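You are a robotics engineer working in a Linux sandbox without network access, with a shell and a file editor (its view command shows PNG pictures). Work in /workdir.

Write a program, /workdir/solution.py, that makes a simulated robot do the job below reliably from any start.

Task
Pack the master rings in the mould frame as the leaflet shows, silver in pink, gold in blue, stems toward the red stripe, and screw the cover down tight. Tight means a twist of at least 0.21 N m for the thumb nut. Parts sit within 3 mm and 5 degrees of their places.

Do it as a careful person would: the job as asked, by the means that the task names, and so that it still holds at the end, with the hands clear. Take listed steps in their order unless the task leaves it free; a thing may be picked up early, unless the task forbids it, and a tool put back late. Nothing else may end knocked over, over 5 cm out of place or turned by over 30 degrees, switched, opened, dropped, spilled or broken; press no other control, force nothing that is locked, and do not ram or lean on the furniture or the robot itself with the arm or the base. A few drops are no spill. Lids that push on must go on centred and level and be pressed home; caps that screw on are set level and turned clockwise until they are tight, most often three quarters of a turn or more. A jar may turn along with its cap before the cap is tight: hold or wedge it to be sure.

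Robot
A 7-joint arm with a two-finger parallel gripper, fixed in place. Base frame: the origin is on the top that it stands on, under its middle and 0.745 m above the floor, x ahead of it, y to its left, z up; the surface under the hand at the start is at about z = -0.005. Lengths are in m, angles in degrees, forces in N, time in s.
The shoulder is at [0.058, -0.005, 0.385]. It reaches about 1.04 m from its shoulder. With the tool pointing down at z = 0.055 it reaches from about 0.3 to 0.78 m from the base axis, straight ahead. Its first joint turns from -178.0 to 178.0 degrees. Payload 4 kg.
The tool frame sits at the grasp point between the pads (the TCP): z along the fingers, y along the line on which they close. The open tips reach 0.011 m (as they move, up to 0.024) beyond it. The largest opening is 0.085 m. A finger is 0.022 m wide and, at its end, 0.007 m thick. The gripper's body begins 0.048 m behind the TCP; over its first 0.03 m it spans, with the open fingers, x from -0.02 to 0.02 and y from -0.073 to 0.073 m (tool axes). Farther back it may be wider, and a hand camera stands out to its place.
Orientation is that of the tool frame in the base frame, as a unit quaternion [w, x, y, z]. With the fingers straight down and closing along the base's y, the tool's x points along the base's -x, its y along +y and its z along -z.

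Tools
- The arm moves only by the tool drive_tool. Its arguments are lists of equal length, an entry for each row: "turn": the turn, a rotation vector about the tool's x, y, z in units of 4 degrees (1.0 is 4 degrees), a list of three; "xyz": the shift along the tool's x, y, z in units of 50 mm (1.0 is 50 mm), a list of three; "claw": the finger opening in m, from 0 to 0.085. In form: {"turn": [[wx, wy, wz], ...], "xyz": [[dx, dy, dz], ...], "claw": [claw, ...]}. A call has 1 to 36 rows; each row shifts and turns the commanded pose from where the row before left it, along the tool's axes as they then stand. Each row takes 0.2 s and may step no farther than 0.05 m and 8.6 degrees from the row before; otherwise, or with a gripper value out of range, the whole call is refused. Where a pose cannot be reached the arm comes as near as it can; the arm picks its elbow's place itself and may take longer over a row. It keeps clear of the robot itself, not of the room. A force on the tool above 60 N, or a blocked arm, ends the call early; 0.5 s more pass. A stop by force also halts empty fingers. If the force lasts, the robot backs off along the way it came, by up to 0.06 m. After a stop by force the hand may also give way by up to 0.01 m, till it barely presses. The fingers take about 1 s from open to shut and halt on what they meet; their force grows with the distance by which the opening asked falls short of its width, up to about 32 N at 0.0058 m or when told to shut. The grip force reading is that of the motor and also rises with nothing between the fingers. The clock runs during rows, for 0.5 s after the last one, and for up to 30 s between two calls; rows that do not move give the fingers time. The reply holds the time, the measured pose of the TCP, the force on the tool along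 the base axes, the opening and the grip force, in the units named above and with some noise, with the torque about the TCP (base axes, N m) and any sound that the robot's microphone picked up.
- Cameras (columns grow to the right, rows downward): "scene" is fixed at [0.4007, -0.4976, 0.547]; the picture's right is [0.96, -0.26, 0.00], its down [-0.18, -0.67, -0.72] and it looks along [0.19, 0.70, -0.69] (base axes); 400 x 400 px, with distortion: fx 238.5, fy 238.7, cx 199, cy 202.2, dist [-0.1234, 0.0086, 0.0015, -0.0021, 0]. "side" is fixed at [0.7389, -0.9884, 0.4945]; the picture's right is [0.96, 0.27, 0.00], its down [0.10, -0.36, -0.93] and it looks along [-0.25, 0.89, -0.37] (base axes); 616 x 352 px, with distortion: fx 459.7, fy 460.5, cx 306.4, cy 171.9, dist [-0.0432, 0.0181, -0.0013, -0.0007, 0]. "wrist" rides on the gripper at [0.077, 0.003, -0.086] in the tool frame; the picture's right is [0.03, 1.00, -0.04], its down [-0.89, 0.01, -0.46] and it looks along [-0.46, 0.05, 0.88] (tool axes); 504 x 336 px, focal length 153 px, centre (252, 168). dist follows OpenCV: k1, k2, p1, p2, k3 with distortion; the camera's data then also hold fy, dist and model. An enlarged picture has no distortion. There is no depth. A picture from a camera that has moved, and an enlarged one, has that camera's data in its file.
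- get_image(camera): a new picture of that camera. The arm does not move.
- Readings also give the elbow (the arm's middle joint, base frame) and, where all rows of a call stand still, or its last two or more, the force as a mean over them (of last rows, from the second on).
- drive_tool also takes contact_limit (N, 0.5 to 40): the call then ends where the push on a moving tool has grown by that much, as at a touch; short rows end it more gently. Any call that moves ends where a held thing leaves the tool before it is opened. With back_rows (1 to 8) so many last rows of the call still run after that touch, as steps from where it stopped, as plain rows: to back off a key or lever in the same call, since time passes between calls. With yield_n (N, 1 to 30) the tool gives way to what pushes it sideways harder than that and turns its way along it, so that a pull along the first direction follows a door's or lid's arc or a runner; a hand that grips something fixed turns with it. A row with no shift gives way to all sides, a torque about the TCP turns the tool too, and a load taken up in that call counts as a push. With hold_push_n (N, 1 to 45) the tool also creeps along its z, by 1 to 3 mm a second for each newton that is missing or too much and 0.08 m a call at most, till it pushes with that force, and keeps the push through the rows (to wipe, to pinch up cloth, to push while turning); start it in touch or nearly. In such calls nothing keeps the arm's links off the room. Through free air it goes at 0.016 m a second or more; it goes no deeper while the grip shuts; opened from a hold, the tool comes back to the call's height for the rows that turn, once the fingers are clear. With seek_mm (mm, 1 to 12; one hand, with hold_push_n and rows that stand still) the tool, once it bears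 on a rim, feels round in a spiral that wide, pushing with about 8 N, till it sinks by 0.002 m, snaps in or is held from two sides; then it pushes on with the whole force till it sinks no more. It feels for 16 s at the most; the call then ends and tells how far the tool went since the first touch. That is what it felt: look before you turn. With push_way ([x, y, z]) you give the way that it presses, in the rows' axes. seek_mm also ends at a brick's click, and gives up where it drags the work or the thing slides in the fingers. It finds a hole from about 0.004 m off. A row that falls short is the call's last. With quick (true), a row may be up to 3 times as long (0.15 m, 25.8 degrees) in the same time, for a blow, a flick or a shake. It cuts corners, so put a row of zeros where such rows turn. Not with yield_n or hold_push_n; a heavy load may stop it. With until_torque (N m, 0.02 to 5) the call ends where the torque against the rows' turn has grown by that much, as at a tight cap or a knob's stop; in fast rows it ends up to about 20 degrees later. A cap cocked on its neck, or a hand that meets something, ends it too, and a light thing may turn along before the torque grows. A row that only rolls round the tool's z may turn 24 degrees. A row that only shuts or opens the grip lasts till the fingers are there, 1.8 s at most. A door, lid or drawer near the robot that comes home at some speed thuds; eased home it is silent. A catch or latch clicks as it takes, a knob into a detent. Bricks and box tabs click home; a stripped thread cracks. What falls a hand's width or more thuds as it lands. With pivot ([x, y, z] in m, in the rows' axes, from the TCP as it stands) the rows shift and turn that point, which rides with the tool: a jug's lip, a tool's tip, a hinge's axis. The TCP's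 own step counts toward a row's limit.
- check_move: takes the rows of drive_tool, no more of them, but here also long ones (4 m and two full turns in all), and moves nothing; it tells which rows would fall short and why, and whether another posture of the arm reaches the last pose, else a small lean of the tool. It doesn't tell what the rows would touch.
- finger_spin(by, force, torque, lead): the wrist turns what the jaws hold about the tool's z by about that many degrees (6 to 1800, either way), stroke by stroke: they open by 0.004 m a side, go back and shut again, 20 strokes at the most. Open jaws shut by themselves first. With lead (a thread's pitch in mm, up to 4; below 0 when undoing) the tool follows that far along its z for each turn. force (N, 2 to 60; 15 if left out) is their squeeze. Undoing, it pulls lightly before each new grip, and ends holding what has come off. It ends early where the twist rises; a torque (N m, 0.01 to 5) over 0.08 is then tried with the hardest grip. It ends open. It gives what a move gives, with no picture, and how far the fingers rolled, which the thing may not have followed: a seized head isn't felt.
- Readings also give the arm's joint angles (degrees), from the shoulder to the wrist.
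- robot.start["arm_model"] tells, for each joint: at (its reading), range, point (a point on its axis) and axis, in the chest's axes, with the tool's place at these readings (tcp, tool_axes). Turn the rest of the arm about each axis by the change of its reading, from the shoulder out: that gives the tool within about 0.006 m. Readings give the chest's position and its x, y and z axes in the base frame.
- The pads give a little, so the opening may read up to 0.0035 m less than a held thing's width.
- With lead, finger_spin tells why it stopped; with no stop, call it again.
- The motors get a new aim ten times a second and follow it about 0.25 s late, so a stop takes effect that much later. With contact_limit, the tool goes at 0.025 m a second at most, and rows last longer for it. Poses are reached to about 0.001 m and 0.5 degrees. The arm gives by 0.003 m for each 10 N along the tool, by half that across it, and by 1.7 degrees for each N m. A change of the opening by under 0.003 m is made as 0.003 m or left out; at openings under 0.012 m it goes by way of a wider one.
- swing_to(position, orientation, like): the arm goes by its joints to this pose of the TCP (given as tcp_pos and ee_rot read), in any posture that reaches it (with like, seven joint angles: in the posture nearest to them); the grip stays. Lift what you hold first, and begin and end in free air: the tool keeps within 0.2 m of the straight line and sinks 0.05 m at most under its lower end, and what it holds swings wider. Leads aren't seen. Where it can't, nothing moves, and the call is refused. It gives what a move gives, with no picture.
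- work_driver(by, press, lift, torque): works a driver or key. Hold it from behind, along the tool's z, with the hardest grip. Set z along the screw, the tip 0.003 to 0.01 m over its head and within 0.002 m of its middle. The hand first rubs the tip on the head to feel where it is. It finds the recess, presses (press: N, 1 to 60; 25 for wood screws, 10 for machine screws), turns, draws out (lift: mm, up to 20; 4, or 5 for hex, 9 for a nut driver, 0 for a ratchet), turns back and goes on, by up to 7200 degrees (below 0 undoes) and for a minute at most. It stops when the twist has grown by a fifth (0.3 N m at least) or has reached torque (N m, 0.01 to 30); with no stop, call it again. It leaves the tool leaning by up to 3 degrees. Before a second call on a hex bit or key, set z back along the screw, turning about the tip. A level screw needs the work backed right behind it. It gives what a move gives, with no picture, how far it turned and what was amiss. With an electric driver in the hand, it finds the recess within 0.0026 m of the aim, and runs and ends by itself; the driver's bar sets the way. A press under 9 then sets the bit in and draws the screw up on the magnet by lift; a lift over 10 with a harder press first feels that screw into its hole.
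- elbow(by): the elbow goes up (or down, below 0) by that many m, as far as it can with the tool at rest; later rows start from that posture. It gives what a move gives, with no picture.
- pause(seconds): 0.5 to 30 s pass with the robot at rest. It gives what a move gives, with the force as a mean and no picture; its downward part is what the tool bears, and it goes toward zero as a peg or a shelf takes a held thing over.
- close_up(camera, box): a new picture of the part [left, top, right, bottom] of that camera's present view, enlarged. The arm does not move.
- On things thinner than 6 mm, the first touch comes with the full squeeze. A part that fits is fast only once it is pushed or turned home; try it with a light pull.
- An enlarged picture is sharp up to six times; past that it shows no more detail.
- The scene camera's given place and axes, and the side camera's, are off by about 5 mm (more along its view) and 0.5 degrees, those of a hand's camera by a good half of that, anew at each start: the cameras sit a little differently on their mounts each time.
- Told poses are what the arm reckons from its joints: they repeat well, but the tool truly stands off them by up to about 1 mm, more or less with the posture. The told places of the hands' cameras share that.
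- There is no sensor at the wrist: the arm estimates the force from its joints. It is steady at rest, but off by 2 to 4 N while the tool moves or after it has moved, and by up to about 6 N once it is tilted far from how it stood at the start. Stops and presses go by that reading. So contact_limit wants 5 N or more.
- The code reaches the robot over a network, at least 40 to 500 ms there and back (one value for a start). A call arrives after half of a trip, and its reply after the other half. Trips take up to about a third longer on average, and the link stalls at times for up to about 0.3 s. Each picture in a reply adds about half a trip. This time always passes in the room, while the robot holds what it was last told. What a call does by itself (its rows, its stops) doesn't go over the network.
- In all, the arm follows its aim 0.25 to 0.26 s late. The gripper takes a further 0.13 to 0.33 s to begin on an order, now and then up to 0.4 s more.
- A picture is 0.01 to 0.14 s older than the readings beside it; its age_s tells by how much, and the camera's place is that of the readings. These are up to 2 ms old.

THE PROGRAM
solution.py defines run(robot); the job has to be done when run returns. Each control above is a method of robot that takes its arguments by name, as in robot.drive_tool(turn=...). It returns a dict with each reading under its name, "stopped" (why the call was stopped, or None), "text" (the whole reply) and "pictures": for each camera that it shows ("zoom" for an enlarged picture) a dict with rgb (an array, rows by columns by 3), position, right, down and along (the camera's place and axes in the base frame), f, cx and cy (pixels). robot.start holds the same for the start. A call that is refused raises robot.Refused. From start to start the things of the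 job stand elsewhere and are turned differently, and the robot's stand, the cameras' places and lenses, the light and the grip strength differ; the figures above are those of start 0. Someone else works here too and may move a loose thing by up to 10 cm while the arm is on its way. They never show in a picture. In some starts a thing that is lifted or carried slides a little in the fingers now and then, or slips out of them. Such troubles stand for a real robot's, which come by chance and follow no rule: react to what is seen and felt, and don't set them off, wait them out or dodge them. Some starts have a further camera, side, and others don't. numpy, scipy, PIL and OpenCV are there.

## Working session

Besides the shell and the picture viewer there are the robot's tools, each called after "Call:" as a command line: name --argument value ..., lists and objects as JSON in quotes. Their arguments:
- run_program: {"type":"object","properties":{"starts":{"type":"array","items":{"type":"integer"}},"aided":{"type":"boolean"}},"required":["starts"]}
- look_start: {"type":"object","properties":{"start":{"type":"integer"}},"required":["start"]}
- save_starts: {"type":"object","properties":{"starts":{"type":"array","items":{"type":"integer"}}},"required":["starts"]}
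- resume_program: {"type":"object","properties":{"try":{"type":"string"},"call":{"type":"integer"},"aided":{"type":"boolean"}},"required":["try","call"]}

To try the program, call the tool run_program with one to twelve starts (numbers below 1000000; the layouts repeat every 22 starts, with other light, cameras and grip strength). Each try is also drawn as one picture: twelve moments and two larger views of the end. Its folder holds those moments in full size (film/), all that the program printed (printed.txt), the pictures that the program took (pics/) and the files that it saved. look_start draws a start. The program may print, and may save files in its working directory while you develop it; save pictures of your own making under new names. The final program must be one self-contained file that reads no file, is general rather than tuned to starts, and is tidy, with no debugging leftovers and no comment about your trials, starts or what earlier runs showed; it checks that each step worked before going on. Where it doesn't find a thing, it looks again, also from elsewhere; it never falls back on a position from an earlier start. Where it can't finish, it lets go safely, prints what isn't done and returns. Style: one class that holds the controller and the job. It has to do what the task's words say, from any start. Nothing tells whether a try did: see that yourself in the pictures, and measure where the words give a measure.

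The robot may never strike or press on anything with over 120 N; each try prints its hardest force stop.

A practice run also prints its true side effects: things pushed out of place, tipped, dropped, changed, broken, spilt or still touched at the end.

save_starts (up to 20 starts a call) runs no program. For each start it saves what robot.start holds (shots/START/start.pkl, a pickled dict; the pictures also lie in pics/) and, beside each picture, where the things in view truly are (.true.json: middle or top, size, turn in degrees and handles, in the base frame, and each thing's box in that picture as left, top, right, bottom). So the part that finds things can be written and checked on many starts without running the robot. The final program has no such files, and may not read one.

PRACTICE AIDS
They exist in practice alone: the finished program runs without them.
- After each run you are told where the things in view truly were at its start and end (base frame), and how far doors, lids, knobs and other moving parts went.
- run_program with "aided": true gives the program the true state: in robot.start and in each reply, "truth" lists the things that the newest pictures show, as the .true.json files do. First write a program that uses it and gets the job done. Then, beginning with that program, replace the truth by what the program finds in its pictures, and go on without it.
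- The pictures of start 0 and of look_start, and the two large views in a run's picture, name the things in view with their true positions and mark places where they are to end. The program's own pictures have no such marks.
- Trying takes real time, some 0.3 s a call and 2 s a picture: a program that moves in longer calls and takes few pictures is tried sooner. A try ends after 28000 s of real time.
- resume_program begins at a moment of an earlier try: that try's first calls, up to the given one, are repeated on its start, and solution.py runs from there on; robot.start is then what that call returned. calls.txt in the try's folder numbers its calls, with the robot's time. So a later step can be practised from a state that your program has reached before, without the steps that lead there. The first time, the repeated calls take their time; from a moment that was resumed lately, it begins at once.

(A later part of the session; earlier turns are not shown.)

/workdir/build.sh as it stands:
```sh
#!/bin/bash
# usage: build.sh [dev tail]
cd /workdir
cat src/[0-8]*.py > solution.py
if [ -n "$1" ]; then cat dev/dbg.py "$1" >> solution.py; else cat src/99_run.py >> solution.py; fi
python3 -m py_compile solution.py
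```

```bash
cd /workdir && ls && cat tmp/body.py && cat tools/resume.py && wc -l src/*
```

```text
__pycache__
build.sh
data
dev
pics
runs
shots
solution.py
src
start0
tmp
tools
def flip(j, part, tilt, offset, total):
    for yaw in range(0, 360, 15) if part.kind == 'nut' else (90, 270):
        hold = j.hold(part, yaw, tilt, 9.0, offset * (1 if yaw > 180 else -1))
        if j.effort(part.pose @ hold.pose, hold.opening, j.scenery(), 0.04) < 5: break
    else: print('no hold')
    j.pick(part, hold); boxes = j.scenery(); load = j.apply(inv(j.grip), j.load()); options = []
    for spot, yaw in itertools.product(j.vacated[:5], ANY_WAY):
        pose = j.shift(*spot, 0) @ j.turn(Z, yaw) @ j.turn(j.grip[1, :3], -total)
        pose[2, 3] = j.table - j.apply(pose, load)[:, 2].min() + 0.025
        options.append((0, pose))
    pose = j.cheapest(options, lambda p: j.effort(p @ inv(j.grip), j.gap + 6 * MM, boxes, 0.05), 20)
    j.travel(pose @ inv(j.grip)); j.release(); part.fallen = True; j.withdraw(); truth(j, part.kind)
def recover(j, part):
    kind = part.kind
    seat = j.shift(*np.multiply(next(s[2] for s in j.steps if s[0] == kind), j.unit))
    for k in range(3):
        try:
            print(j.find_again(part), part.kind); truth(j, kind)
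            j.fetch(part, seat); break
        except j.Trouble as e:
            print(e); j.withdraw()
    j.check_grip(); truth(j, kind); j.set_aside()
def body(j):
    for kind, args in (('nut', (58, 0, 110)), ('bed', (55, 15, 115))):
        try:
            part = min(j.every(kind), key=lambda p: abs(norm(p.pose[:2, 3]) - .6)); flip(j, part, *args); recover(j, part)
        except j.Trouble as e:
            print(e); j.withdraw()
# usage: resume.py try call body.py   (body.py defines body(j))
import sys,pickle,zlib,base64,os,subprocess,re,numpy as np
t,n,body=sys.argv[1],int(sys.argv[2]),sys.argv[3]; d='/workdir/runs/'+t
if os.path.exists(d+'/states.pkl'):
    P=pickle.load(open(d+'/states.pkl','rb')); start,H,state=P['start'],P['heights'],P['states'][n]
else:
    S=pickle.load(open(d+'/shots.pkl','rb')); start,H=S[0]['start'],S[0]['heights']
    k=max(int(m[2]) for m in re.finditer(r'#(\d+) shot (\d+)',open(d+'/log.txt').read()) if int(m[1])<=n); state=S[k]['state']
start=dict(start); w=dict(start['pictures']['wrist']); w['rgb']=np.zeros_like(w['rgb']); start['pictures']={'wrist':w}
blob=base64.b64encode(zlib.compress(pickle.dumps(dict(start=start,heights=H,state=state,n=n)))).decode()
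open('/workdir/tmp/tail.py','w').write(open(body).read()+f"\nBLOB = '{blob}'\ndef run(robot):\n    guarded(*resumed(robot, BLOB), body)\n")
subprocess.run(['/workdir/build.sh','tmp/tail.py'])
  193 src/00_head.py
  143 src/10_shapes.py
  327 src/20_vision.py
  147 src/30_motion.py
  138 src/40_paths.py
  137 src/50_survey.py
  262 src/60_finding.py
  338 src/70_handling.py
  152 src/80_job.py
    3 src/99_run.py
 1840 total
```

```bash
cd /workdir && cat src/00_head.py src/10_shapes.py src/20_vision.py
```

```text
"""Packs two master rings in a double mould frame and screws the cover down."""
import itertools
from collections import namedtuple
from types import SimpleNamespace

import cv2
import numpy as np
from numpy.linalg import inv, norm
from scipy import fft, ndimage
from scipy.spatial.transform import Rotation

MM = 1e-3
X, Y, Z = np.eye(3)
DOWN = np.diag([1.0, -1.0, -1.0, 1.0])

# The parts' proportions in mm; their common scale is measured on the base.
# A part's origin is the middle of its top face, and its -y faces the stripe.
SIZE = {
    "base": (184.0, 120.0, 13.0),
    "frame": (170.4, 92.9, 18.4),
    "cover": (170.4, 92.9, 4.6),
    "bed": (44.6, 69.8, 11.5),
    "upturned bed": (44.6, 69.8, 11.5),
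    "pad": (44.5, 69.7, 6.6),
    "ring": (22.0, 22.0, 6.0),
    "pin": (7.4, 7.4, 38.6),
    "lying pin": (7.4, 38.6, 7.4),
    "nut": (28.2, 28.2, 14.5),
    "tumbled nut": (28.2, 28.2, 14.5),
    "block": (164.6, 42.8, 15.5),
}
STUD_X, STUD_HEIGHT = 75.6, 41.0
PIN_Y, PIN_END, HOLE_DEPTH = 36.9, 5.7, 7.4
WINDOW_X, WINDOW = 31.5, (45.7, 70.9)
RECESS_Y, RECESS, RECESS_DEPTH = 11.5, 23.7, 6.0
STEM, STEM_WIDTH = 38.7, 2.6
KNOB, KNOB_HEIGHT = 23.0, 21.5
HEAD_HEIGHT, HUB, BORE = 9.7, 17.5, 8.0
ROUND, KEYED = ("pin", "nut", "tumbled nut"), ("bed", "ring")
RUBBER, SUNK = ("bed", "upturned bed", "pad"), ("bed", "ring", "pad")
# Half the width of the bright line along a shiny part.
GLEAM = {"ring": 1.1, "lying pin": 1.7}
# What a part may become by a fall.
TOPPLED = {"pin": ("lying pin", "pin"), "nut": ("tumbled nut",), "bed": ("bed", "upturned bed")}
STOCK = {"base": 1, "frame": 1, "cover": 1, "nut": 2, "bed": 2, "pad": 2, "ring": 2, "block": 1, "pin": 2}
# How high the tops of the parts that wait on rests are over the table.
RAISED = {"pad": 19.0, "ring": 26.0, "pin": 42.0}

# How each kind is held: the turns of the hand on it, the fingers' offsets along it, how deep
# they take it, and the greatest tilt of the hand for seating it (degrees and mm).
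Handling = namedtuple("Handling", "yaws offsets depth tilt")
ANY_WAY, ACROSS = range(0, 360, 15), (90, 270)
HANDLING = {
    "pin": Handling(ANY_WAY, (0,), 12.0, 50),
    "lying pin": Handling(ACROSS, (10, -10), 5.2, 65),
    "frame": Handling(ACROSS, (0,), 15.0, 40),
    "bed": Handling(ACROSS, (0, 8, -8, 15, -15), 4.5, 25),
    "upturned bed": Handling(ACROSS, (15, -15), 9.0, -1),
    "ring": Handling(ACROSS, (0,), 3.7, 15),
    "pad": Handling(ACROSS, (0, 8, -8, 15, -15), 3.3, 10),
    "cover": Handling(ANY_WAY, (0,), 15.0, 40),
    "nut": Handling(ANY_WAY, (0,), 9.0, 50),
    "tumbled nut": Handling(ACROSS, (5, -6), 12.0, -1),
    "upturned nut": Handling(ANY_WAY, (0,), 7.0, -1),
}
# How high over its seat a part meets the mould, and how near it has to get to be let go (mm).
ENTRY = {"pin": (HOLE_DEPTH, 2.5), "frame": (STUD_HEIGHT, 5.0), "bed": (18.4, 15.0),
         "ring": (RECESS_DEPTH, 5.8), "pad": (6.9, 5.4), "cover": (22.6, 4.0), "nut": (9.0, 4.0)}
# Where a part is tried in turn: mm from its seat, in a direction from the fingers' width.
NUDGES = [(distance, direction + side)
          for distance, direction in ((0, 0), (0.8, 0), (0.7, 90), (1.8, 0), (1.5, 60), (1.5, 120), (3, 0), (4.3, 0))
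          for side in (0, 180)]
PITCH, NUT_TRAVEL = 1.25, 9.0
# How a fallen part may lean, in degrees about its x and y.
LEANS = ((0, 0), (15, 0), (-15, 0), (0, 12), (0, -12))
# How a held part may have slid: along the fingers' width and down (mm), and round (degrees).
SLIDES = [*itertools.product((0,), (0, 2, 4, 6, 8, 11), (0, 6, -6, 12, -12, 20, -20)),
          *itertools.product((3, -3, 6, -6), (0,), (0,))]
STROKE_STEP = 8.25
SEATED = 1.1 * MM
TIGHT = 0.21
ATTEMPTS = 9

# The leaflet's order: each part's kind and colour, and its seat on the base in mm.
STEPS = (
    ("pin", None, (0, PIN_Y, 31.2)), ("pin", None, (0, -PIN_Y, 31.2)),
    ("frame", None, (0, 0, 18.4)),
    ("bed", "pink", (-WINDOW_X, 0, 11.5)), ("bed", "blue", (WINDOW_X, 0, 11.5)),
    ("ring", "silver", (-WINDOW_X, RECESS_Y, 11.5)), ("ring", "gold", (WINDOW_X, RECESS_Y, 11.5)),
    ("pad", "pink", (-WINDOW_X, 0, 18.1)), ("pad", "blue", (WINDOW_X, 0, 18.1)),
    ("cover", None, (0, 0, 23.0)),
    ("nut", None, (STUD_X, 0, 37.5)), ("nut", None, (-STUD_X, 0, 37.5)),
)

# The robot's own measures in m.
OPEN = 0.085
SHOULDER = np.array([0.06, 0.0, 0.385])
UPPER_ARM, FOREARM, WRIST = 0.4208, 0.3144, 0.3095
NEAREST, FARTHEST = 0.252, 0.728
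STAND = (((-0.095, -0.125, 0.06), (0.118, 0.214, 0.1)),
         ((0.015, -0.045, 0.1), (0.105, 0.045, 0.3)),
         ((-0.095, 0.125, 0.1), (-0.03, 0.195, 1.0)))
ELBOW_FENCE = (((1, 0, 0), 0.11), ((1, -0.6, 0), 0.04))

# The grid on which the room is mapped.
CELL, CORNER, CELLS = 0.01, np.array([-0.6, -1.2, -0.04]), (190, 240, 56)


class Job:
    """The controller and the job."""

    class Trouble(Exception):
        """A step did not work out."""

    def __init__(self, robot):
        self.robot = robot
        self.tool = self.joints = self.gap = self.reply = None
        self.base = self.held = self.grip = self.width = None
        self.note(robot.start)
        self.claw = OPEN
        model, chest = robot.start["arm_model"], self.shift(*robot.start["chest position"])
        chest[:3, :3] = np.transpose(robot.start["chest axes"])
        tool = self.shift(*model["tcp"])
        tool[:3, :3] = Rotation.from_matrix(np.transpose(model["tool_axes"])).as_matrix()
        self.arm = SimpleNamespace(
            at=np.array(model["at"]), limits=np.add(model["range"], (1, -1)).T,
            points=self.apply(chest, model["point"]), axes=model["axis"] @ chest[:3, :3].T,
            tool=chest @ tool)
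        self.lens = self.develop(robot.start["pictures"]["wrist"])
        self.mount = inv(self.tool) @ self.lens.told
        self.correction = np.eye(4)
        self.unit, self.table = MM, -5 * MM
        self.parts, self.rests, self.vacated = [], [], []
        self.heights = self.field = None
        self.skins = {}
        self.steps, self.faults = list(STEPS), []

    # ------------------------------------------------------------ geometry

    @staticmethod
    def turn(axis, degrees):
        pose = np.eye(4)
        pose[:3, :3] = cv2.Rodrigues(np.radians(degrees) * np.asarray(axis, float))[0]
        return pose

    @staticmethod
    def shift(x, y, z):
        pose = np.eye(4)
        pose[:3, 3] = x, y, z
        return pose

    @classmethod
    def motion(cls, step):
        """The pose for a shift in mm and a rotation vector in degrees."""
        return cls.shift(*np.multiply(step[:3], MM)) @ cls.turn(step[3:6], 1.0)

    @staticmethod
    def apply(pose, points):
        return np.asarray(points) @ pose[:3, :3].T + pose[:3, 3]

    @staticmethod
    def rotation_vector(pose):
        return Rotation.from_matrix(pose[:3, :3]).as_rotvec(degrees=True)

    @staticmethod
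    def bearing(vector):
        return np.degrees(np.arctan2(vector[1], vector[0]))

    @staticmethod
    def wrap(degrees):
        return (degrees + 180.0) % 360.0 - 180.0

    @classmethod
    def difference(cls, first, second):
        """The distance in m and the angle in degrees between two poses."""
        step = inv(first) @ second
        return norm(step[:3, 3]), norm(cls.rotation_vector(step))

    @classmethod
    def attitude(cls, heading, tilt, roll):
        """The tool pointing down and by tilt toward a heading, its camera side rolled from it."""
        return cls.turn(Z, heading) @ cls.turn(Y, -tilt) @ cls.turn(Z, roll) @ DOWN

    @classmethod
    def above(cls, pose, height):
        return cls.shift(0, 0, height) @ pose

    @classmethod
    def box(cls, pose, low, high):
        """A box as its inverse pose and its half sizes."""
        low, high = np.asarray(low, float), np.asarray(high, float)
        return inv(pose @ cls.shift(*(low + high) / 2)), np.abs(high - low) / 2

    # -------------------------------------------------------------- shapes

    @staticmethod
    def line(start, end, count):
        """Edge samples, each a point and its tangent."""
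        start, along = np.asarray(start, float), np.subtract(end, start)
        steps = (np.arange(count)[:, None] + 0.5) / count
        return np.hstack([start + steps * along,
                          np.tile(along / norm(along), (count, 1))])

    @staticmethod
    def circle(x, y, z, diameter, count, middle=0.0, span=360.0):
        angle = np.radians(middle + span * ((np.arange(count) + 0.5) / count - 0.5))
        cos, sin, zero = np.cos(angle), np.sin(angle), np.zeros(count)
        return np.column_stack([x + diameter / 2 * cos, y + diameter / 2 * sin, z + zero,
                                -sin, cos, zero])

    @classmethod
    def rectangle(cls, x, y, width, length, pitch):
        corners = [np.array([x + i * width / 2, y + j * length / 2, 0.0])
                   for i, j in ((1, -1), (1, 1), (-1, 1), (-1, -1), (1, -1))]
        return np.vstack([cls.line(a, b, max(2, int(norm(b - a) / pitch)))
                          for a, b in zip(corners, corners[1:])])

    @classmethod
    def rod(cls, start, end, diameter, count, eye):
        """The two sides of a rod as seen from the eye."""
        side = np.cross(np.subtract(end, start), eye - start)
        side *= diameter / 2 / (norm(side) + 1e-9)
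        return np.vstack([cls.line(start + s * side, end + s * side, count) for s in (1, -1)])

    def edges(self, kind, eye):
        """Groups of edge samples that a part shows to an eye, in mm in its own frame.

        A ring or pin that lies somewhere is too shiny for edges, and shows its middle lines.
        """
        width, length, height = SIZE[kind.split()[-1]]
        circle, rectangle = self.circle, self.rectangle
        facing = self.bearing(eye)
        if kind == "base":
            return [rectangle(0, 0, width, length, 6), rectangle(0, -54.3, 175.5, 8.2, 5),
                    np.vstack([circle(0, s * PIN_Y, 0, 8.1, 14) for s in (1, -1)]),
                    np.vstack([circle(s * STUD_X, 0, STUD_HEIGHT, 6.1, 12) for s in (1, -1)])]
        if kind in ("frame", "cover"):
            holes = [circle(s * STUD_X, 0, 0, 9.2, 12) for s in (1, -1)]
            holes += [circle(0, s * PIN_Y, 0, 8.1, 12) for s in (1, -1)]
            groups = [rectangle(0, 0, width, length, 6), np.vstack(holes)]
            windows = [rectangle(s * WINDOW_X, 0, *WINDOW, 5) for s in (1, -1)]
            return groups + windows if kind == "frame" else groups
        if kind == "bed":
            groove = [self.line((x, -31.2, 0), (x, -1, 0), 12) for x in (2.15, -2.15)]
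            return [rectangle(0, 0, width, length, 3), np.vstack(groove),
                    circle(0, RECESS_Y, 0, RECESS, 36, 90, 330)]
        if kind == "ring":
            return [circle(0, 0, -0.6, 19.7, 40, 90, 330),
                    self.line((0, -13, -2.4), (0, 1 - STEM, -2.4), 24)]
        if kind == "held ring":
            return [np.vstack([circle(0, 0, near, diameter, 14, facing, 145),
                               circle(0, 0, -height - near, diameter, 14, facing + 180, 145)])
                    for diameter, near in ((21.8, -5.3), (17.8, -0.7))
                    ] + [self.rod((0, -15, -3), (0, 1 - STEM, -3), STEM_WIDTH, 14, eye)]
        if kind == "held pin":
            return [circle(0, 0, 0, PIN_END, 20), circle(0, 0, 0.9 - height, width, 12, facing, 150)]
        if kind == "lying pin":
            return [self.line((0, 2 - height / 2, -2), (0, height / 2 - 2, -2), 28)]
        if kind == "nut":
            return [circle(0, 0, 0, width, 48), circle(0, 0, 0, BORE, 24)]
        if kind == "tumbled nut":
            return [self.nut_edges(eye)]
        if kind == "pin":
            return [circle(0, 0, 0, PIN_END, 20),
                    self.rod((0, 0, -2), (0, 0, 2 - height), width, 16, eye)]
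        return [rectangle(0, 0, width, length, 3 if kind == "pad" else 5)]

    def nut_edges(self, eye):
        """The edge samples of a nut that its own body does not hide from an eye."""
        width, _, height = SIZE["nut"]
        rims = ((0, width), (0, BORE), (HEAD_HEIGHT, width), (height, HUB), (height, BORE))
        model = np.vstack([self.circle(0, 0, -depth, diameter, 14 + int(diameter)) for depth, diameter in rims]
                          + [self.rod(0 * Z, -HEAD_HEIGHT * Z, width, 4, eye),
                             self.rod(-HEAD_HEIGHT * Z, -height * Z, HUB, 3, eye)])
        rays = eye - model[:, :3]
        steps = model[:, :3] + np.arange(1, 28)[:, None, None] * rays / norm(rays, axis=1, keepdims=True)
        depth = -steps[..., 2]
        body = np.where(depth < HEAD_HEIGHT, width, HUB) * (depth > 0) * (depth < height)
        return model[np.all(2 * norm(steps[..., :2], axis=2) > body - 0.3, axis=0)]

    def extent(self, kind):
        """How far a part reaches from its origin, seen from above."""
        width, length, _ = SIZE[kind]
        return self.unit * {"ring": STEM, "pin": width / 2,
                            "nut": width / 2}.get(kind, np.hypot(width, length) / 2)

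    def boxes(self, kind, pose):
        """The boxes that fill a part."""
        x, y, height = np.divide(SIZE[kind], (2, 2, 1))
        spans = [((-x, -y, -height), (x, y, 0))]
        if kind == "base":
            spans += [((s * STUD_X - 4, -4, 0), (s * STUD_X + 4, 4, STUD_HEIGHT))
                      for s in (1, -1)]
        elif kind == "cover":
            spans.append(((-KNOB / 2, -KNOB / 2, 0), (KNOB / 2, KNOB / 2, KNOB_HEIGHT)))
        elif kind == "ring":
            spans.append(((-1.3, -STEM, -4.3), (1.3, -y, -1.7)))
        elif kind == "frame":
            inner, outer = WINDOW_X - WINDOW[0] / 2, WINDOW_X + WINDOW[0] / 2
            spans = [((-inner, -y, -height), (inner, y, 0))]
            for s in (1, -1):
                spans += [((s * outer, -y, -height), (s * x, y, 0)),
                          ((-x, s * WINDOW[1] / 2, -height), (x, s * y, 0))]
        return [self.box(pose, *np.multiply(span, self.unit)) for span in spans]

    @staticmethod
    def tip(gap):
        """How far the finger tips reach beyond the TCP at an opening."""
        return min(0.024, np.sqrt(0.05715 ** 2 - (gap / 2 - 0.0055) ** 2) - 0.03256)

    @classmethod
    def hand_spans(cls, gap):
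        """The hand as boxes in the tool frame; the first eight are the fingers' ends."""
        y, tip = gap / 2, cls.tip(gap)
        finger = [((-0.011, y, tip - 0.038), (0.011, y + 0.0075, tip)),
                  ((-0.007, y + 0.007, tip - 0.007), (0.007, y + 0.0098, tip - 0.003)),
                  ((-0.007, y + 0.007, tip - 0.04), (0.007, y + 0.014, tip - 0.0065)),
                  ((-0.007, y + 0.014, tip - 0.04), (0.007, y + 0.021, tip - 0.018)),
                  ((-0.02, y * 0.6, tip - 0.065), (0.02, y + 0.03, tip - 0.039))]
        spans = [np.multiply(span, (1, s, 1)) for span in finger for s in (1, -1)]
        reach = 0.062 + y / 4
        return spans + [((-0.02, -reach, -0.095), (0.02, reach, tip - 0.06)),
                        ((-0.04, -0.04, -0.15), (0.04, 0.04, -0.07)),
< truncated lines 324-397 >
...)
        return boxes + self.scenery([part, *self.every("bed")])

    def visible(self, view, points, boxes):
        pixels = self.project(view, points)
        seen = np.all((pixels > 3) & (pixels < view.size - 4), axis=1)
        eye = self.eye(view)[:3, 3]
        end = 1 - 2 * MM / norm(points - eye, axis=1)
        for inverse, half in boxes:
            start = self.apply(inverse, eye)
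            ray = self.apply(inverse, points) - start + 1e-12
            near = (-np.sign(ray) * (half + 0.7 * MM) - start) / ray
            far = (np.sign(ray) * (half + 0.7 * MM) - start) / ray
            seen &= np.maximum(near.max(axis=1), 0) >= np.minimum(far.min(axis=1), end)
        return seen

    @staticmethod
    def sample(image, pixels):
        pixels = pixels.astype(np.float32)
        return cv2.remap(image, pixels[..., 0], pixels[..., 1], cv2.INTER_LINEAR,
                         borderMode=cv2.BORDER_REPLICATE)

    def detail(self, view, pose):
        """How many pixels a millimetre covers at a pose."""
        return MM * view.f / max(0.05, self.apply(inv(self.eye(view)), pose[:3, 3])[2])

    def ridges(self, view, pixels, normal, width):
        """How much rows of pixels stand out from what lies to both sides of them."""
        width = max(width, 2.0)
        tone = cv2.GaussianBlur(view.tone, (0, 0), width / 4)
        first, second = (self.sample(tone, pixels) - self.sample(tone, pixels + s * normal[:, None])
                         for s in (width, -width))
        lighter = (first + second).max(axis=2) > 0
        return np.sqrt(np.maximum(0, (first * second).sum(axis=2))) * np.where(lighter, 0.7, 0.15)

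    def match_edges(self, view, kind, pose, boxes, reach):
        """Pairs each visible edge sample with the likeliest edge within reach pixels."""
        groups = self.edges(kind, self.apply(inv(pose), self.eye(view)[:3, 3]) / self.unit)
        model = np.vstack(groups)
        points = self.apply(pose, model[:, :3] * self.unit)
        pixels = self.project(view, points)
        tangent = self.project(view, points + 1e-4 * model[:, 3:] @ pose[:3, :3].T) - pixels
        tangent /= norm(tangent, axis=1, keepdims=True) + 1e-12
        normal = tangent[:, ::-1] * (-1, 1)
        steps = np.arange(-reach - 1, reach + 1.01, 0.5)
        across = pixels[:, None] + steps[:, None] * normal[:, None]
        left, middle, right = (self.sample(view.tone, across + s * tangent[:, None])
                               for s in (-1, 0, 1))
        if kind in GLEAM:
            slope = self.ridges(view, across[:, 1:-1], normal, 1.64 * GLEAM[kind] * self.detail(view, pose))
        else:
            profile = (left + middle + right) / 3
            slope = norm(profile[:, 2:] - profile[:, :-2], axis=2)
        askew = norm(right - left, axis=2)[:, 2:-2] / 2
        before, here, after = slope[:, :-2], slope[:, 1:-1], slope[:, 2:]
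        peak = (here >= before) & (here > after) & (here > 2.2 * view.noise) & (here > 1.7 * askew)
        offset = steps[2:-2] + 0.25 * (before - after) / np.minimum(before - 2 * here + after, -1e-6)
        offset = np.where(peak, offset, 1e3)
        rank = np.sqrt(here) * np.exp(-(offset / reach) ** 2)
        rows, best = np.arange(len(model)), rank.argmax(axis=1)
        seen = self.visible(view, points, boxes)
        return SimpleNamespace(
            model=model[:, :3], normal=normal, seen=seen, miss=np.abs(offset).min(axis=1),
            target=pixels + offset[rows, best][:, None] * normal,
            weight=seen * peak[rows, best] * np.minimum(1, here[rows, best] / (8 * view.noise)),
            group=np.repeat(np.arange(len(groups)), [len(group) for group in groups]))

    def fit(self, sightings, kind, freedom, part=None, reaches=(4, 3, 2, 2), pose=None,
            pivot=None, calibrate=False):
        """Moves a part's model onto its edges in some views, and returns its pose.

        sightings are pairs of a view and the pose that the part seems to have in it.
        freedom holds the expected shifts (mm) and turns (degrees) from pose, along the
        axes of pivot. With calibrate, the scale and the camera's mounting are fitted too.
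        """
        views = [view for view, _ in sightings]
        pose = sightings[-1][1] if pose is None else pose
        pivot = pose if pivot is None else pivot
        inner, unit, correction = inv(pivot) @ pose, self.unit, self.correction
        spread = np.r_[freedom, np.multiply((0.05, 4, 4, 4, 0.5, 0.5, 0.5), calibrate)]
        spread[5] *= kind not in ROUND
        free = np.flatnonzero(spread)
        boxes = [self.blockers(view, part) for view in views]

        def unpack(state):
            return (pivot @ self.motion(state[:6]) @ inner, unit * (1 + state[6]),
                    correction @ self.motion(state[7:]))

        def misses(state, matches):
            place, scale, mounting = unpack(state)
            return np.concatenate([
                ((self.project(view, self.apply(place, match.model * scale), view.told @ mounting)
                  - match.target) * match.normal).sum(axis=1)
                for view, match in zip(views, matches)])

        def improve(state, matches, tolerance):
            trust = np.concatenate([match.weight for match in matches])
            error = misses(state, matches)
            slopes = np.column_stack([
                (misses(state + 1e-3 * spread * (np.arange(13) == i), matches) - error) / 1e-3
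                for i in free])
            for _ in range(4):
                weighted = slopes.T * trust / (1 + (error / tolerance) ** 2)
                step = -np.linalg.solve(weighted @ slopes + np.eye(len(free)),
                                        weighted @ error + state[free] / spread[free])
                state[free] += step * spread[free]
                error = error + slopes @ step

        found = np.zeros(13)
        if len(views) > 1:
            own = [self.match_edges(view, kind, seeming, blocking, 2)
                   for (view, seeming), blocking in zip(sightings, boxes)]
            for pixels in (100, 10, 2):
                improve(found, own, pixels)
        for reach in reaches:
            pose, self.unit, self.correction = unpack(found)
            improve(found, [self.match_edges(view, kind, pose, blocking, reach)
                            for view, blocking in zip(views, boxes)], 0.3 * reach)
        pose, self.unit, self.correction = unpack(found)
        return pose

    def support(self, view, kind, pose, part=None):
        """For each group of a part's edges: the share found in the view, or nan if hidden."""
        match = self.match_edges(view, kind, pose, self.blockers(view, part), 3)
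        found = match.miss < np.clip(0.5 * self.detail(view, pose), 1.0, 2.5)
        shares = []
        for index in range(match.group.max() + 1):
            group = match.group == index
            seen = match.seen & group
            shares.append(found[seen].mean() if seen.sum() > 0.25 * group.sum() else np.nan)
        return np.array(shares)

    def colour(self, view, pose, points):
        pixels = self.project(view, self.apply(pose, np.asarray(points)[:, :3] * self.unit))
        return self.sample(view.rgb, pixels[None])[0] + 1.0

    def tint(self, view, kind, pose):
        """The log ratios red to green and blue to green of a rubber part or a ring."""
        if kind == "ring":
            points = np.vstack([self.line((0, -14, -2), (0, -36, -2), 30),
                                self.circle(0, 0, 0, 19.7, 50)])
            colours = self.colour(view, pose, points)
            colours = colours[np.argsort(colours.sum(axis=1))[20:]]
        else:
            colours = self.colour(view, pose, self.rectangle(0, 0, 34, 58, 4))
        return np.median(np.log(colours[:, (0, 2)] / colours[:, 1:2]), axis=0)

    def rubber_colour(self, view, pose):
        red, blue = self.tint(view, "pad", pose)
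        if blue - red > 0.25:
            return "blue"
        return "pink" if red > 0.2 and blue + red / 2 > -0.18 else None

    def likeness(self, view, kind, pose, part=None):
        """How well a view shows a part of this kind at this pose, from 0 to 1."""
        shares = self.support(view, kind, pose, part)
        if kind == "base":
            shares = shares[:2]
        if np.isnan(shares).sum() * 2 > len(shares) or (part is None and np.isnan(shares).any()):
            return 0.0
        score = (np.nanmean(shares) + np.nanmin(shares)) / 2
        if kind == "pin":
            score = 0.6 * np.nan_to_num(shares[0]) ** 2 + 0.4 * score
        if kind == "cover" and np.nan_to_num(self.support(view, "frame", pose, part)[2:]).mean() > 0.5:
            return 0.0
        if kind == "lying pin":
            middle, *sides = (self.colour(view, pose, self.line((x, -28, -2), (x, 28, -2), 28)).min(axis=1)
                              for x in (0, -3, 3))
            gleam = np.log(middle / np.maximum(*sides))
            beyond = max(0, gleam[:3].min(), gleam[-3:].min())
            score *= np.clip((np.percentile(gleam[6:-6], 15) - beyond) / 0.35, 0, 1)
        if kind == "tumbled nut":
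            score = score ** 2
        if kind in ("pad", "upturned bed"):
            recess = [np.nan_to_num(self.support(view, "bed", pose @ self.turn(Z, yaw), part)[1:]).mean()
                      for yaw in (0, 180)]
            if max(recess) > 0.5 or self.rubber_colour(view, pose) is None:
                return 0.0
        if kind == "base" and part is None:
            stripe, plate = (np.median(self.colour(view, pose, self.line((-80, y, 0), (80, y, 0), 30)),
                                       axis=0) for y in (-54.3, -20))
            if stripe[0] / stripe[1] < 1.4 * plate[0] / plate[1]:
                return 0.0
        return score

    def outlines(self, kind, pitch, eye):
        """The turns in which a part is sought, each with its edges as they seem to lie on the level.

        Points (in mm) and tangents are complex numbers.
        """
        if kind == "tumbled nut":
            flatten = np.array([1, 1j, -(eye[0] + 1j * eye[1]) / eye[2]])
            for lean in range(0, 181, 18):
                for yaw in np.linspace(0, 360, 2 + int(20 * np.sin(np.radians(lean))))[1:]:
                    turn = self.turn(Z, yaw) @ self.turn(Y, lean)
                    model = self.nut_edges(eye @ turn[:3, :3] / self.unit)
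                    yield turn, *(model.reshape(-1, 2, 3) @ (flatten @ turn[:3, :3])).T
            return
        model = np.vstack(self.edges(kind, 1e4 * Z))
        model = model[(np.abs(model[:, 2]) < 4) & (np.abs(model[:, 5]) < 0.1)]
        points, along = model[:, :2] @ (1, 1j), model[:, 3:5] @ (1, 1j)
        if kind == "lying pin":
            beyond = points[abs(points) < 4] + [[24j], [-24j]]
            points, along = np.append(points, beyond), np.append(along, np.ones(beyond.size))
        if kind in GLEAM:
            aside = GLEAM[kind] * (1j * along if kind == "ring" else 1)
            points, along = np.r_[points + aside, points - aside], np.tile(along, 2)
        span = 0 if kind in ROUND else 360 if kind in (*KEYED, "base") else 180
        count = max(1, int(np.radians(span) * np.abs(points).max() * self.unit / pitch / 2.5))
        for yaw in np.arange(count) * span / count:
            spin = np.exp(1j * np.radians(yaw))
            yield self.turn(Z, yaw), points * spin, along * spin

    @staticmethod
    def template(points, along, cells):
        """The spectrum of an outline on a grid, as a field of its normals' doubled angles."""
        image, at = np.zeros((cells, cells), np.complex64), np.round(points)
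        np.add.at(image, (at.imag.astype(int), at.real.astype(int)), -np.exp(2j * np.angle(along)) / len(along))
        return np.conj(fft.fft2(image))

    def detect(self, view, kind, centre, radius, part=None, most=3):
        """Finds parts of a kind whose top is near the height of centre, within radius of it.

        Returns (likeness, pose) pairs, the best first.
        """
        eye = self.eye(view)[:3, 3] - centre
        if kind == "tumbled nut" and radius > 0.3 * norm(eye):
            spots = [centre, *self.circle(*centre, np.sqrt(3) * radius, 6)[:, :3]]
            found = [hit for spot in spots for hit in self.detect(view, kind, spot, radius / 2, part, 2)]
            return sorted(found, key=lambda hit: -hit[0])
        fine = norm(eye) / view.f < 0.8 * MM and radius < 0.17
        pitch = {"pin": 0.4, "ring": 0.7 if fine else 1.0, "bed": 1.5, "pad": 1.5, "frame": 2.0,
                 "cover": 2.0, "block": 2.0, "base": 2.0 if part else 3.0}.get(kind, 1.0) * MM
        cells = fft.next_fast_len(int(2 * (radius + self.extent(kind)) / pitch))
        corner = np.asarray(centre[:2]) - pitch * cells / 2
        mapping = self.homography(view, corner, centre[2], pitch)
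        flags = cv2.INTER_LINEAR | cv2.WARP_INVERSE_MAP
        shrink = pitch * view.f / norm(eye)
        tone = cv2.GaussianBlur(view.tone, (0, 0), max(0.1, 0.5 * shrink))
        flat = cv2.warpPerspective(tone, mapping, (cells, cells), flags=flags,
                                   borderValue=(np.nan,) * 3)
        down, across = np.nan_to_num(np.gradient(flat, axis=(0, 1)))
        field = ((across + 1j * down) ** 2).sum(axis=2)
        power = cv2.GaussianBlur(np.abs(field), (0, 0), 1.5)
        field /= (np.abs(field) + power) / 2 + (3 * view.noise) ** 2
        spectrum = fft.fft2(ndimage.gaussian_filter(field, 0.7).astype(np.complex64))
        best, which = np.zeros((cells, cells), np.float32), np.zeros((cells, cells), int)
        outlines = list(self.outlines(kind, pitch, eye))
        for index, (_, points, along) in enumerate(outlines):
            score = fft.ifft2(spectrum * self.template(points * self.unit / pitch, along, cells)).real
            which[score > best] = index
            best = np.maximum(best, score)
        apart = 2 * int(0.4 * min(SIZE[kind][:2]) * self.unit / pitch) + 1
        rows, columns = np.nonzero((best == ndimage.maximum_filter(best, apart)) & (best > 0.25))
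        inside = np.hypot(rows - cells / 2, columns - cells / 2) * pitch <= radius
        rows, columns = rows[inside], columns[inside]
        found, reach, lean = [], max(3, round(2 * shrink)), 15 * (kind == "tumbled nut")
        rise = {"base": 15, "tumbled nut": 9, "pin": 0, "lying pin": 0, "ring": 0}.get(kind, 3)
        rise *= part is None or part.seat is None
        for i in np.argsort(-best[rows, columns])[:most]:
            x, y = corner + pitch * np.array([columns[i], rows[i]])
            pose = self.shift(x, y, centre[2]) @ outlines[which[rows[i], columns[i]]][0]
            pose = self.fit([(view, pose)], kind, (9, 9, rise, lean, lean, 9), part,
                            (reach,) * (3 if lean else 1) + (3, 2))
            found.append((self.likeness(view, kind, pose, part), pose))
        return sorted(found, key=lambda hit: -hit[0])
```

```bash
cd /workdir && tail -16 src/10_shapes.py; head -62 src/20_vision.py; cat src/30_motion.py src/40_paths.py
```

```text
        reach = 0.062 + y / 4
        return spans + [((-0.02, -reach, -0.095), (0.02, reach, tip - 0.06)),
                        ((-0.04, -0.04, -0.15), (0.04, 0.04, -0.07)),
                        ((-0.068, -0.025, -0.13), (-0.04, 0.025, -0.08)),
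                        ((-0.045, -0.045, -0.34), (0.045, 0.045, -0.15)),
                        ((0.04, -0.048, -0.175), (0.085, 0.048, -0.13)),
                        ((0.04, -0.028, -0.13), (0.1, 0.028, -0.075))]

    def scenery(self, without=()):
        """The boxes of the stand and of every known thing that is not in the hand."""
        boxes = [self.box(np.eye(4), *span) for span in STAND] + self.rests
        for part in self.parts:
            if part is not self.held and not any(part is other for other in without):
                boxes += self.boxes(part.kind, part.pose)
        return boxes

    # -------------------------------------------------------------- vision

    @staticmethod
    def camera_pose(picture):
        pose = np.eye(4)
        axes = np.column_stack([picture["right"], picture["down"], picture["along"]])
        pose[:3, :3] = Rotation.from_matrix(axes).as_matrix()
        pose[:3, 3] = picture["position"]
        return pose

    def develop(self, picture):
        """Turns a picture of the wrist camera into a view to measure in."""
        rgb = np.ascontiguousarray(picture["rgb"], np.uint8)
        tone = np.sqrt(cv2.GaussianBlur(rgb.astype(np.float32), (0, 0), 0.8) + 4.0)
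        noise = np.median(norm(tone[:, 2:] - tone[:, :-2], axis=2)) / 2
        return SimpleNamespace(rgb=rgb, tone=tone, noise=max(noise, 0.04), f=picture["f"],
                               centre=np.array([picture["cx"], picture["cy"]]) - 0.5,
                               size=np.array(rgb.shape[1::-1]), gap=self.gap,
                               told=self.camera_pose(picture))

    def look(self, points=None):
        """A new view, enlarged as far as it still holds these points."""
        if points is None:
            return self.develop(self.robot.get_image(camera="wrist")["pictures"]["wrist"])
        size = self.lens.size
        pixels = np.clip(self.project(self.foresee(self.tool), points), 0, size)
        low, high = pixels.min(axis=0), pixels.max(axis=0)
        half = size / 2 * max(((high - low) / size).max(), 1 / 6)
        middle = np.clip((low + high) / 2, half, size - half)
        box = [int(round(side)) for side in np.r_[middle - half, middle + half]]
        return self.develop(self.robot.close_up(camera="wrist", box=box)["pictures"]["zoom"])

    def foresee(self, tool):
        """What the camera would cover with the tool at a pose."""
        return SimpleNamespace(**{**vars(self.lens), "told": tool @ self.mount, "gap": self.gap})

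    def around(self, centre, radius):
        return self.circle(*centre, 2 * radius, 16)[:, :3]

    def eye(self, view):
        return view.told @ self.correction

    def tool_in(self, view):
        return view.told @ inv(self.mount)

    def project(self, view, points, eye=None):
        local = self.apply(inv(self.eye(view) if eye is None else eye), points)
        return local[..., :2] / np.maximum(local[..., 2:], 1e-3) * view.f + view.centre

    def homography(self, view, corner, height, pitch):
        """Maps the cells of a level grid to a view's pixels."""
        grid = np.array([[pitch, 0, corner[0]], [0, pitch, corner[1]], [0, 0, height], [0, 0, 1]])
        lens = np.array([[view.f, 0, view.centre[0]], [0, view.f, view.centre[1]], [0, 0, 1]])
        return lens @ inv(self.eye(view))[:3] @ grid

    def blockers(self, view, part=None):
        """The boxes that may stand between the camera and a part."""
        tool = self.tool_in(view)
        boxes = [self.box(tool, *span) for span in self.hand_spans(view.gap)[:12]]
        if self.held is not None and self.held is not part:
            boxes += self.boxes(self.held.kind, tool @ self.grip)
        return boxes + self.scenery([part, *self.every("bed")])
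    # -------------------------------------------------------------- motion

    def note(self, reply):
        """Takes in the readings of a reply, and returns why the call stopped, if it did."""
        self.tool = self.shift(*reply["tcp_pos"])
        self.tool[:3, :3] = Rotation.from_quat(np.roll(reply["ee_rot"], -1)).as_matrix()
        self.joints = np.array(reply["joint angles"])
        self.gap = reply["finger_gap"]
        self.reply = reply
        if self.held and (self.gap < max(self.width / 2, self.width - 9 * MM) or not self.squeezing()):
            part, self.held, self.claw = self.held, None, self.width + 5 * MM
            part.pose, part.fallen = self.tool @ self.grip, True
            raise self.Trouble(f"the {part.kind} slipped out of the fingers")
        return reply["stopped"]

    def squeezing(self):
        return self.reply["finger_force"] > 1

    def chain(self, joints):
        """The tool's pose, and the joints' points and axes, at these joint angles."""
        pose, points, axes = np.eye(4), [], []
        for point, axis, angle in zip(self.arm.points, self.arm.axes, joints - self.arm.at):
            points.append(self.apply(pose, point))
            axes.append(pose[:3, :3] @ axis)
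            hinge = self.turn(axis, angle)
            hinge[:3, 3] = point - hinge[:3, :3] @ point
            pose = pose @ hinge
        return pose @ self.arm.tool, np.array(points), np.array(axes)

    @staticmethod
    def wrist(tool):
        """The way from the shoulder to the wrist."""
        return tool[:3, 3] - WRIST * tool[:3, 2] - SHOULDER

    def posture(self, tool):
        """Joint angles that reach a pose with the elbow up and off the mast, or None."""
        wrist = self.wrist(tool)
        span = norm(wrist)
        if not NEAREST < span < FARTHEST:
            return None
        bend = np.arccos((span ** 2 - UPPER_ARM ** 2 - FOREARM ** 2) / (2 * UPPER_ARM * FOREARM))
        lean = np.arccos(wrist[2] / span) - np.arcsin(FOREARM * np.sin(bend) / span)
        heading, lean, bend = self.bearing(wrist), np.degrees(lean), np.degrees(bend)
        hand = self.turn(Y, -lean - bend) @ self.turn(Z, -heading) @ tool
        flex, side = np.degrees(np.arccos(np.clip(hand[2, 2], -1, 1))), self.bearing(hand[:, 2])
        if abs(side) > 90:
            flex, side = -flex, self.wrap(side + 180)
        side *= min(1, abs(flex) / 30) ** 2
        roll = self.bearing((-hand[0, 0] - hand[1, 1], hand[0, 1] - hand[1, 0]))
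        return self.reach(tool, np.array([heading, lean, 0, bend, -side, flex, self.wrap(side - roll)]))

    def reach(self, tool, joints, fenced=True):
        """The joint angles for a pose that lie near to the given ones, or None."""
        ease = np.array([1, 1, 0.4, 1, 1, 1, 1])
        for iteration in range(30):
            pose, points, axes = self.chain(joints)
            way, limit = min(ELBOW_FENCE, key=lambda fence: fence[1] - points[3] @ fence[0])
            error = np.r_[tool[:3, 3] - pose[:3, 3],
                          WRIST * cv2.Rodrigues(tool[:3, :3] @ pose[:3, :3].T)[0].ravel(),
                          fenced * max(0, limit - iteration * MM - points[3] @ way)]
            if norm(error[:6]) < 0.3 * MM and error[6] < 5 * MM:
                return joints
            elbow = np.cross(axes, points[3] - points) @ way * (np.arange(7) < 3) * (error[6] > 0)
            slopes = np.column_stack([np.cross(axes, pose[:3, 3] - points), WRIST * axes, elbow]).T * ease
            step = ease * np.degrees(
                slopes.T @ np.linalg.solve(slopes @ slopes.T + 1e-5 * np.eye(7), error))
            joints = np.clip(joints + step / max(1, np.abs(step).max() / 20), *self.arm.limits)
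        return None

    def blend(self, start, end, share):
        rotation = self.rotation_vector(inv(start) @ end)
        return self.shift(*(end - start)[:3, 3] * share) @ start @ self.turn(rotation, share)

    def between(self, start, end, step=0.03, degrees=6.0):
        """The poses after start on the straight way to end."""
        distance, angle = self.difference(start, end)
        count = int(max(distance / step, angle / degrees)) + 1
        return [self.blend(start, end, (index + 1) / count) for index in range(count)]

    def follow(self, poses, **options):
        """Drives through the poses, a row each. Returns why it stopped early, if it did."""
        limits = np.multiply((0.045, 8.4), 3 if options.get("quick") else 1)
        poses = [pose for step in zip([self.tool] + poses, poses) for pose in self.between(*step, *limits)]
        for first in range(0, len(poses), 36):
            batch = poses[first:first + 36]
            steps = [inv(a) @ b for a, b in zip([self.tool] + batch, batch)]
            stopped = self.note(self.robot.drive_tool(
                turn=[(self.rotation_vector(step) / 4).tolist() for step in steps],
                xyz=[(step[:3, 3] / 0.05).tolist() for step in steps],
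                claw=[self.claw] * len(steps), **options))
            if stopped:
                return stopped
        return None

    def move(self, pose, step=0.03, **options):
        return self.follow(self.between(self.tool, pose, step), **options)

    def lift(self, height):
        self.move(self.above(self.tool, height), 8 * MM)

    def feel(self, pose, step=1.5 * MM, force=7):
        """Moves slowly, and tells whether something was touched on the way."""
        return bool(self.move(pose, step, contact_limit=force))

    def settle(self, pose, tolerance=0.2 * MM):
        """Reaches a pose exactly.

        The joints stick in small moves, so each correction repeats the same run-up.
        """
        tips, aim = self.shift(0, 0, self.tip(self.gap)), pose
        aside = self.shift(*self.turn(Z, self.bearing(self.wrist(pose)) + 45)[:3, 0] * 4 * MM)
        for attempt in range(10):
            over = self.above(aim, 5 * MM)
            detour = aside @ over @ self.turn(Z, 1.5)
            self.follow(self.between(self.tool, detour) + [detour, over, aim])
            miss = inv(self.tool @ tips) @ pose @ tips
            error = max(norm(miss[:3, 3] * (1, 1, 0.4)),
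                        norm(self.rotation_vector(miss) * (0.3, 0.3, 1)) * MM)
            if error < tolerance * (1 + attempt / 10):
                return
            aim = self.blend(self.tool, pose, 0.6)

    def set_claw(self, opening):
        self.claw = float(np.clip(opening, 0, OPEN))
        self.follow([self.tool] * 2)

    def swing(self, joints):
        """Goes to a posture by the joints, in short stretches."""
        start = self.joints
        count = int(np.abs((joints - start) * (1, 1, 1, 1, 0.6, 1, 0.25)).max() / 40) + 1
        for via in np.linspace(start, joints, count + 1)[1:]:
            pose = self.chain(via)[0]
            orientation = np.roll(Rotation.from_matrix(pose[:3, :3]).as_quat(), 1)
            try:
                stopped = self.note(self.robot.swing_to(
                    position=pose[:3, 3].tolist(), orientation=orientation.tolist(),
                    like=via.tolist()))
            except self.robot.Refused:
                stopped = self.move(pose)
            if stopped:
                return stopped
        return self.rest()

    def rest(self):
        """Lets the arm come to a standstill."""
        return self.note(self.robot.pause(seconds=0.5))

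    # --------------------------------------------------------------- paths

    @staticmethod
    def cheapest(options, extra, limit=np.inf):
        """Of (cost, option) pairs, the option whose cost and extra cost add up to the least."""
        chosen = None
        for cost, option in sorted(options, key=lambda pair: pair[0]):
            if cost >= limit:
                break
            cost += extra(option)
            if cost < limit:
                limit, chosen = cost, option
        return chosen

    @staticmethod
    def shell(low, high, pitch):
        """Points all over the faces of a box."""
        ticks = [np.linspace(a, b, int(abs(b - a) / pitch) + 2) for a, b in zip(low, high)]
        points = np.stack(np.meshgrid(*ticks), axis=-1).reshape(-1, 3)
        return points[np.any((points == low) | (points == high), axis=1)]

    def skin(self, gap):
        """Points on the hand in the tool frame, and the margin that each needs."""
        key = round(gap, 3)
        if key not in self.skins:
            spans = self.hand_spans(key)
            ends = np.vstack([self.shell(*span, 6 * MM) for span in spans[:8]])
            body = np.vstack([self.shell(*span, 20 * MM) for span in spans[8:]])
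            self.skins[key] = np.vstack([ends, body]), np.repeat([0, 4 * MM], [len(ends), len(body)])
        return self.skins[key]

    def load(self):
        """Points on the held part in the tool frame."""
        boxes = self.boxes(self.held.kind, self.grip) if self.held else []
        return np.vstack([np.zeros((0, 3))] + [
            self.apply(inv(inverse), self.shell(-half, half, 12 * MM))
            for inverse, half in boxes])

    def distances(self, points, boxes):
        """How far each point is from the nearest box, as far as that is little."""
        least = np.full(len(points), np.inf)
        for inverse, half in boxes:
            beyond = np.abs(self.apply(inverse, points)) - half
            least = np.minimum(least, np.maximum(np.maximum(*beyond.T[:2]), beyond[:, 2]))
        return least

    def room(self, points):
        """How far each point is from the tall things in the room."""
        return ndimage.map_coordinates(self.field, ((points - CORNER) / CELL - 0.5).T, order=1,
                                       mode="nearest")

    def risk(self, tool, gap, boxes, load=(), margin=3 * MM):
        """A cost for coming near things: 0 when well clear, and 10 at a touch."""
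        points, margins = self.skin(gap)
        points = self.apply(tool, np.vstack([points, *load]))
        margins = np.pad(margins, (0, len(points) - len(margins)))
        near = (np.minimum(self.distances(points, boxes), points[:, 2] - self.table) - margins).min()
        far = self.room(points).min()
        closeness = np.clip(1 - near / margin, 0, 2)
        return 10 * (closeness ** 2 * max(1, closeness) + 2 * max(0, 1 - far / 0.05) ** 3)

    def strain(self, tool):
        """A cost for a posture near the arm's limits or near tall things."""
        joints = self.posture(tool)
        if joints is None:
            return np.inf
        span = norm(self.wrist(tool))
        forearm = np.linspace(*self.chain(joints)[1][[3, 5]], 12)
        return (max(0, span - 0.7, 0.28 - span) / 0.015 + max(0, abs(joints[6]) - 135) / 10
                + max(0, abs(joints[5]) - 100, -joints[1]) / 5
                + 10 * max(0, 2 - self.room(forearm).min() / 0.05) ** 2)

    def way_up(self, pose, height, boxes, load):
        """Waypoints from a pose to where the hand and its load are this high over the table."""
        lowest = self.apply(pose, np.vstack([self.skin(self.gap)[0], load]))[:, 2].min()
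        options = []
        for distance, heading in [(0, 0), *itertools.product((0.04, 0.08, 0.12), range(0, 360, 30))]:
            aside = self.shift(*self.turn(Z, heading)[:3, 0] * distance) @ pose
            top = self.above(aside, max(0, self.table + height - lowest))
            wrist = self.wrist(top)
            reach = np.sqrt(max(0.09, (FARTHEST - 2 * MM) ** 2 - wrist[2] ** 2))
            top[:2, 3] -= wrist[:2] * max(0, 1 - reach / norm(wrist[:2]))
            options.append((100 * distance, (aside, top)))

        def danger(way):
            if any(self.posture(stop) is None for stop in way if not np.allclose(stop, pose)):
                return np.inf
            return sum(self.risk(tool, self.gap, boxes, [load], 8 * MM)
                       for tool in self.between(pose, way[0], 0.02) + self.between(*way, 0.02))

        return self.cheapest(options, danger)

    def travel(self, goal):
        if not self.try_travel(goal):
            raise self.Trouble("there is no clear way")

    def try_travel(self, goal):
        """Goes to a pose in free air by the lowest clear way. Tells whether there was one."""
        boxes, load = self.scenery(), self.load()

        def danger(tools):
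            return max(self.risk(tool, self.gap, boxes, [load], 8 * MM) for tool in tools)

        allowed = danger([self.tool, goal]) + 0.2
        distance, angle = self.difference(self.tool, goal)
        straight = self.between(self.tool, goal, 0.015)
        if (distance < 0.25 and angle < 12 and danger(straight) < allowed
                and all(np.isfinite(self.strain(tool)) for tool in straight)):
            self.arrive(goal, self.move(goal))
            return True
        routes = []
        for height in np.arange(0.075, 0.45, 0.04):
            out, back = (self.way_up(pose, height, boxes, load) for pose in (self.tool, goal))
            if out is None or back is None:
                continue
            start, end = self.reach(out[1], self.joints, False), self.posture(back[1])
            if end is None:
                continue
            start = self.joints if start is None else start
            arms = [self.chain(joints) for joints in np.linspace(start, end, 50)]
            forearms = np.vstack([np.linspace(*points[[3, 5]], 12) for _, points, _ in arms])
            cost = danger([arm[0] for arm in arms]) + max(0, 0.1 - self.room(forearms).min()) * 100
            routes.append((cost, out, end, back))
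            if cost < 0.05:
                break
        if not routes or min(route[0] for route in routes) > allowed + 2:
            return False
        _, out, end, back = min(routes, key=lambda route: route[0])
        self.arrive(goal, self.follow(self.between(self.tool, out[0]) + self.between(*out))
                    or self.swing(end)
                    or self.follow(self.between(self.tool, back[0]) + self.between(back[0], goal)))
        return True

    def arrive(self, goal, stopped):
        distance, angle = self.difference(self.tool, goal)
        if stopped or distance > 8 * MM or angle > 3:
            raise self.Trouble(f"the hand did not arrive ({stopped or 'it fell short'})")
```

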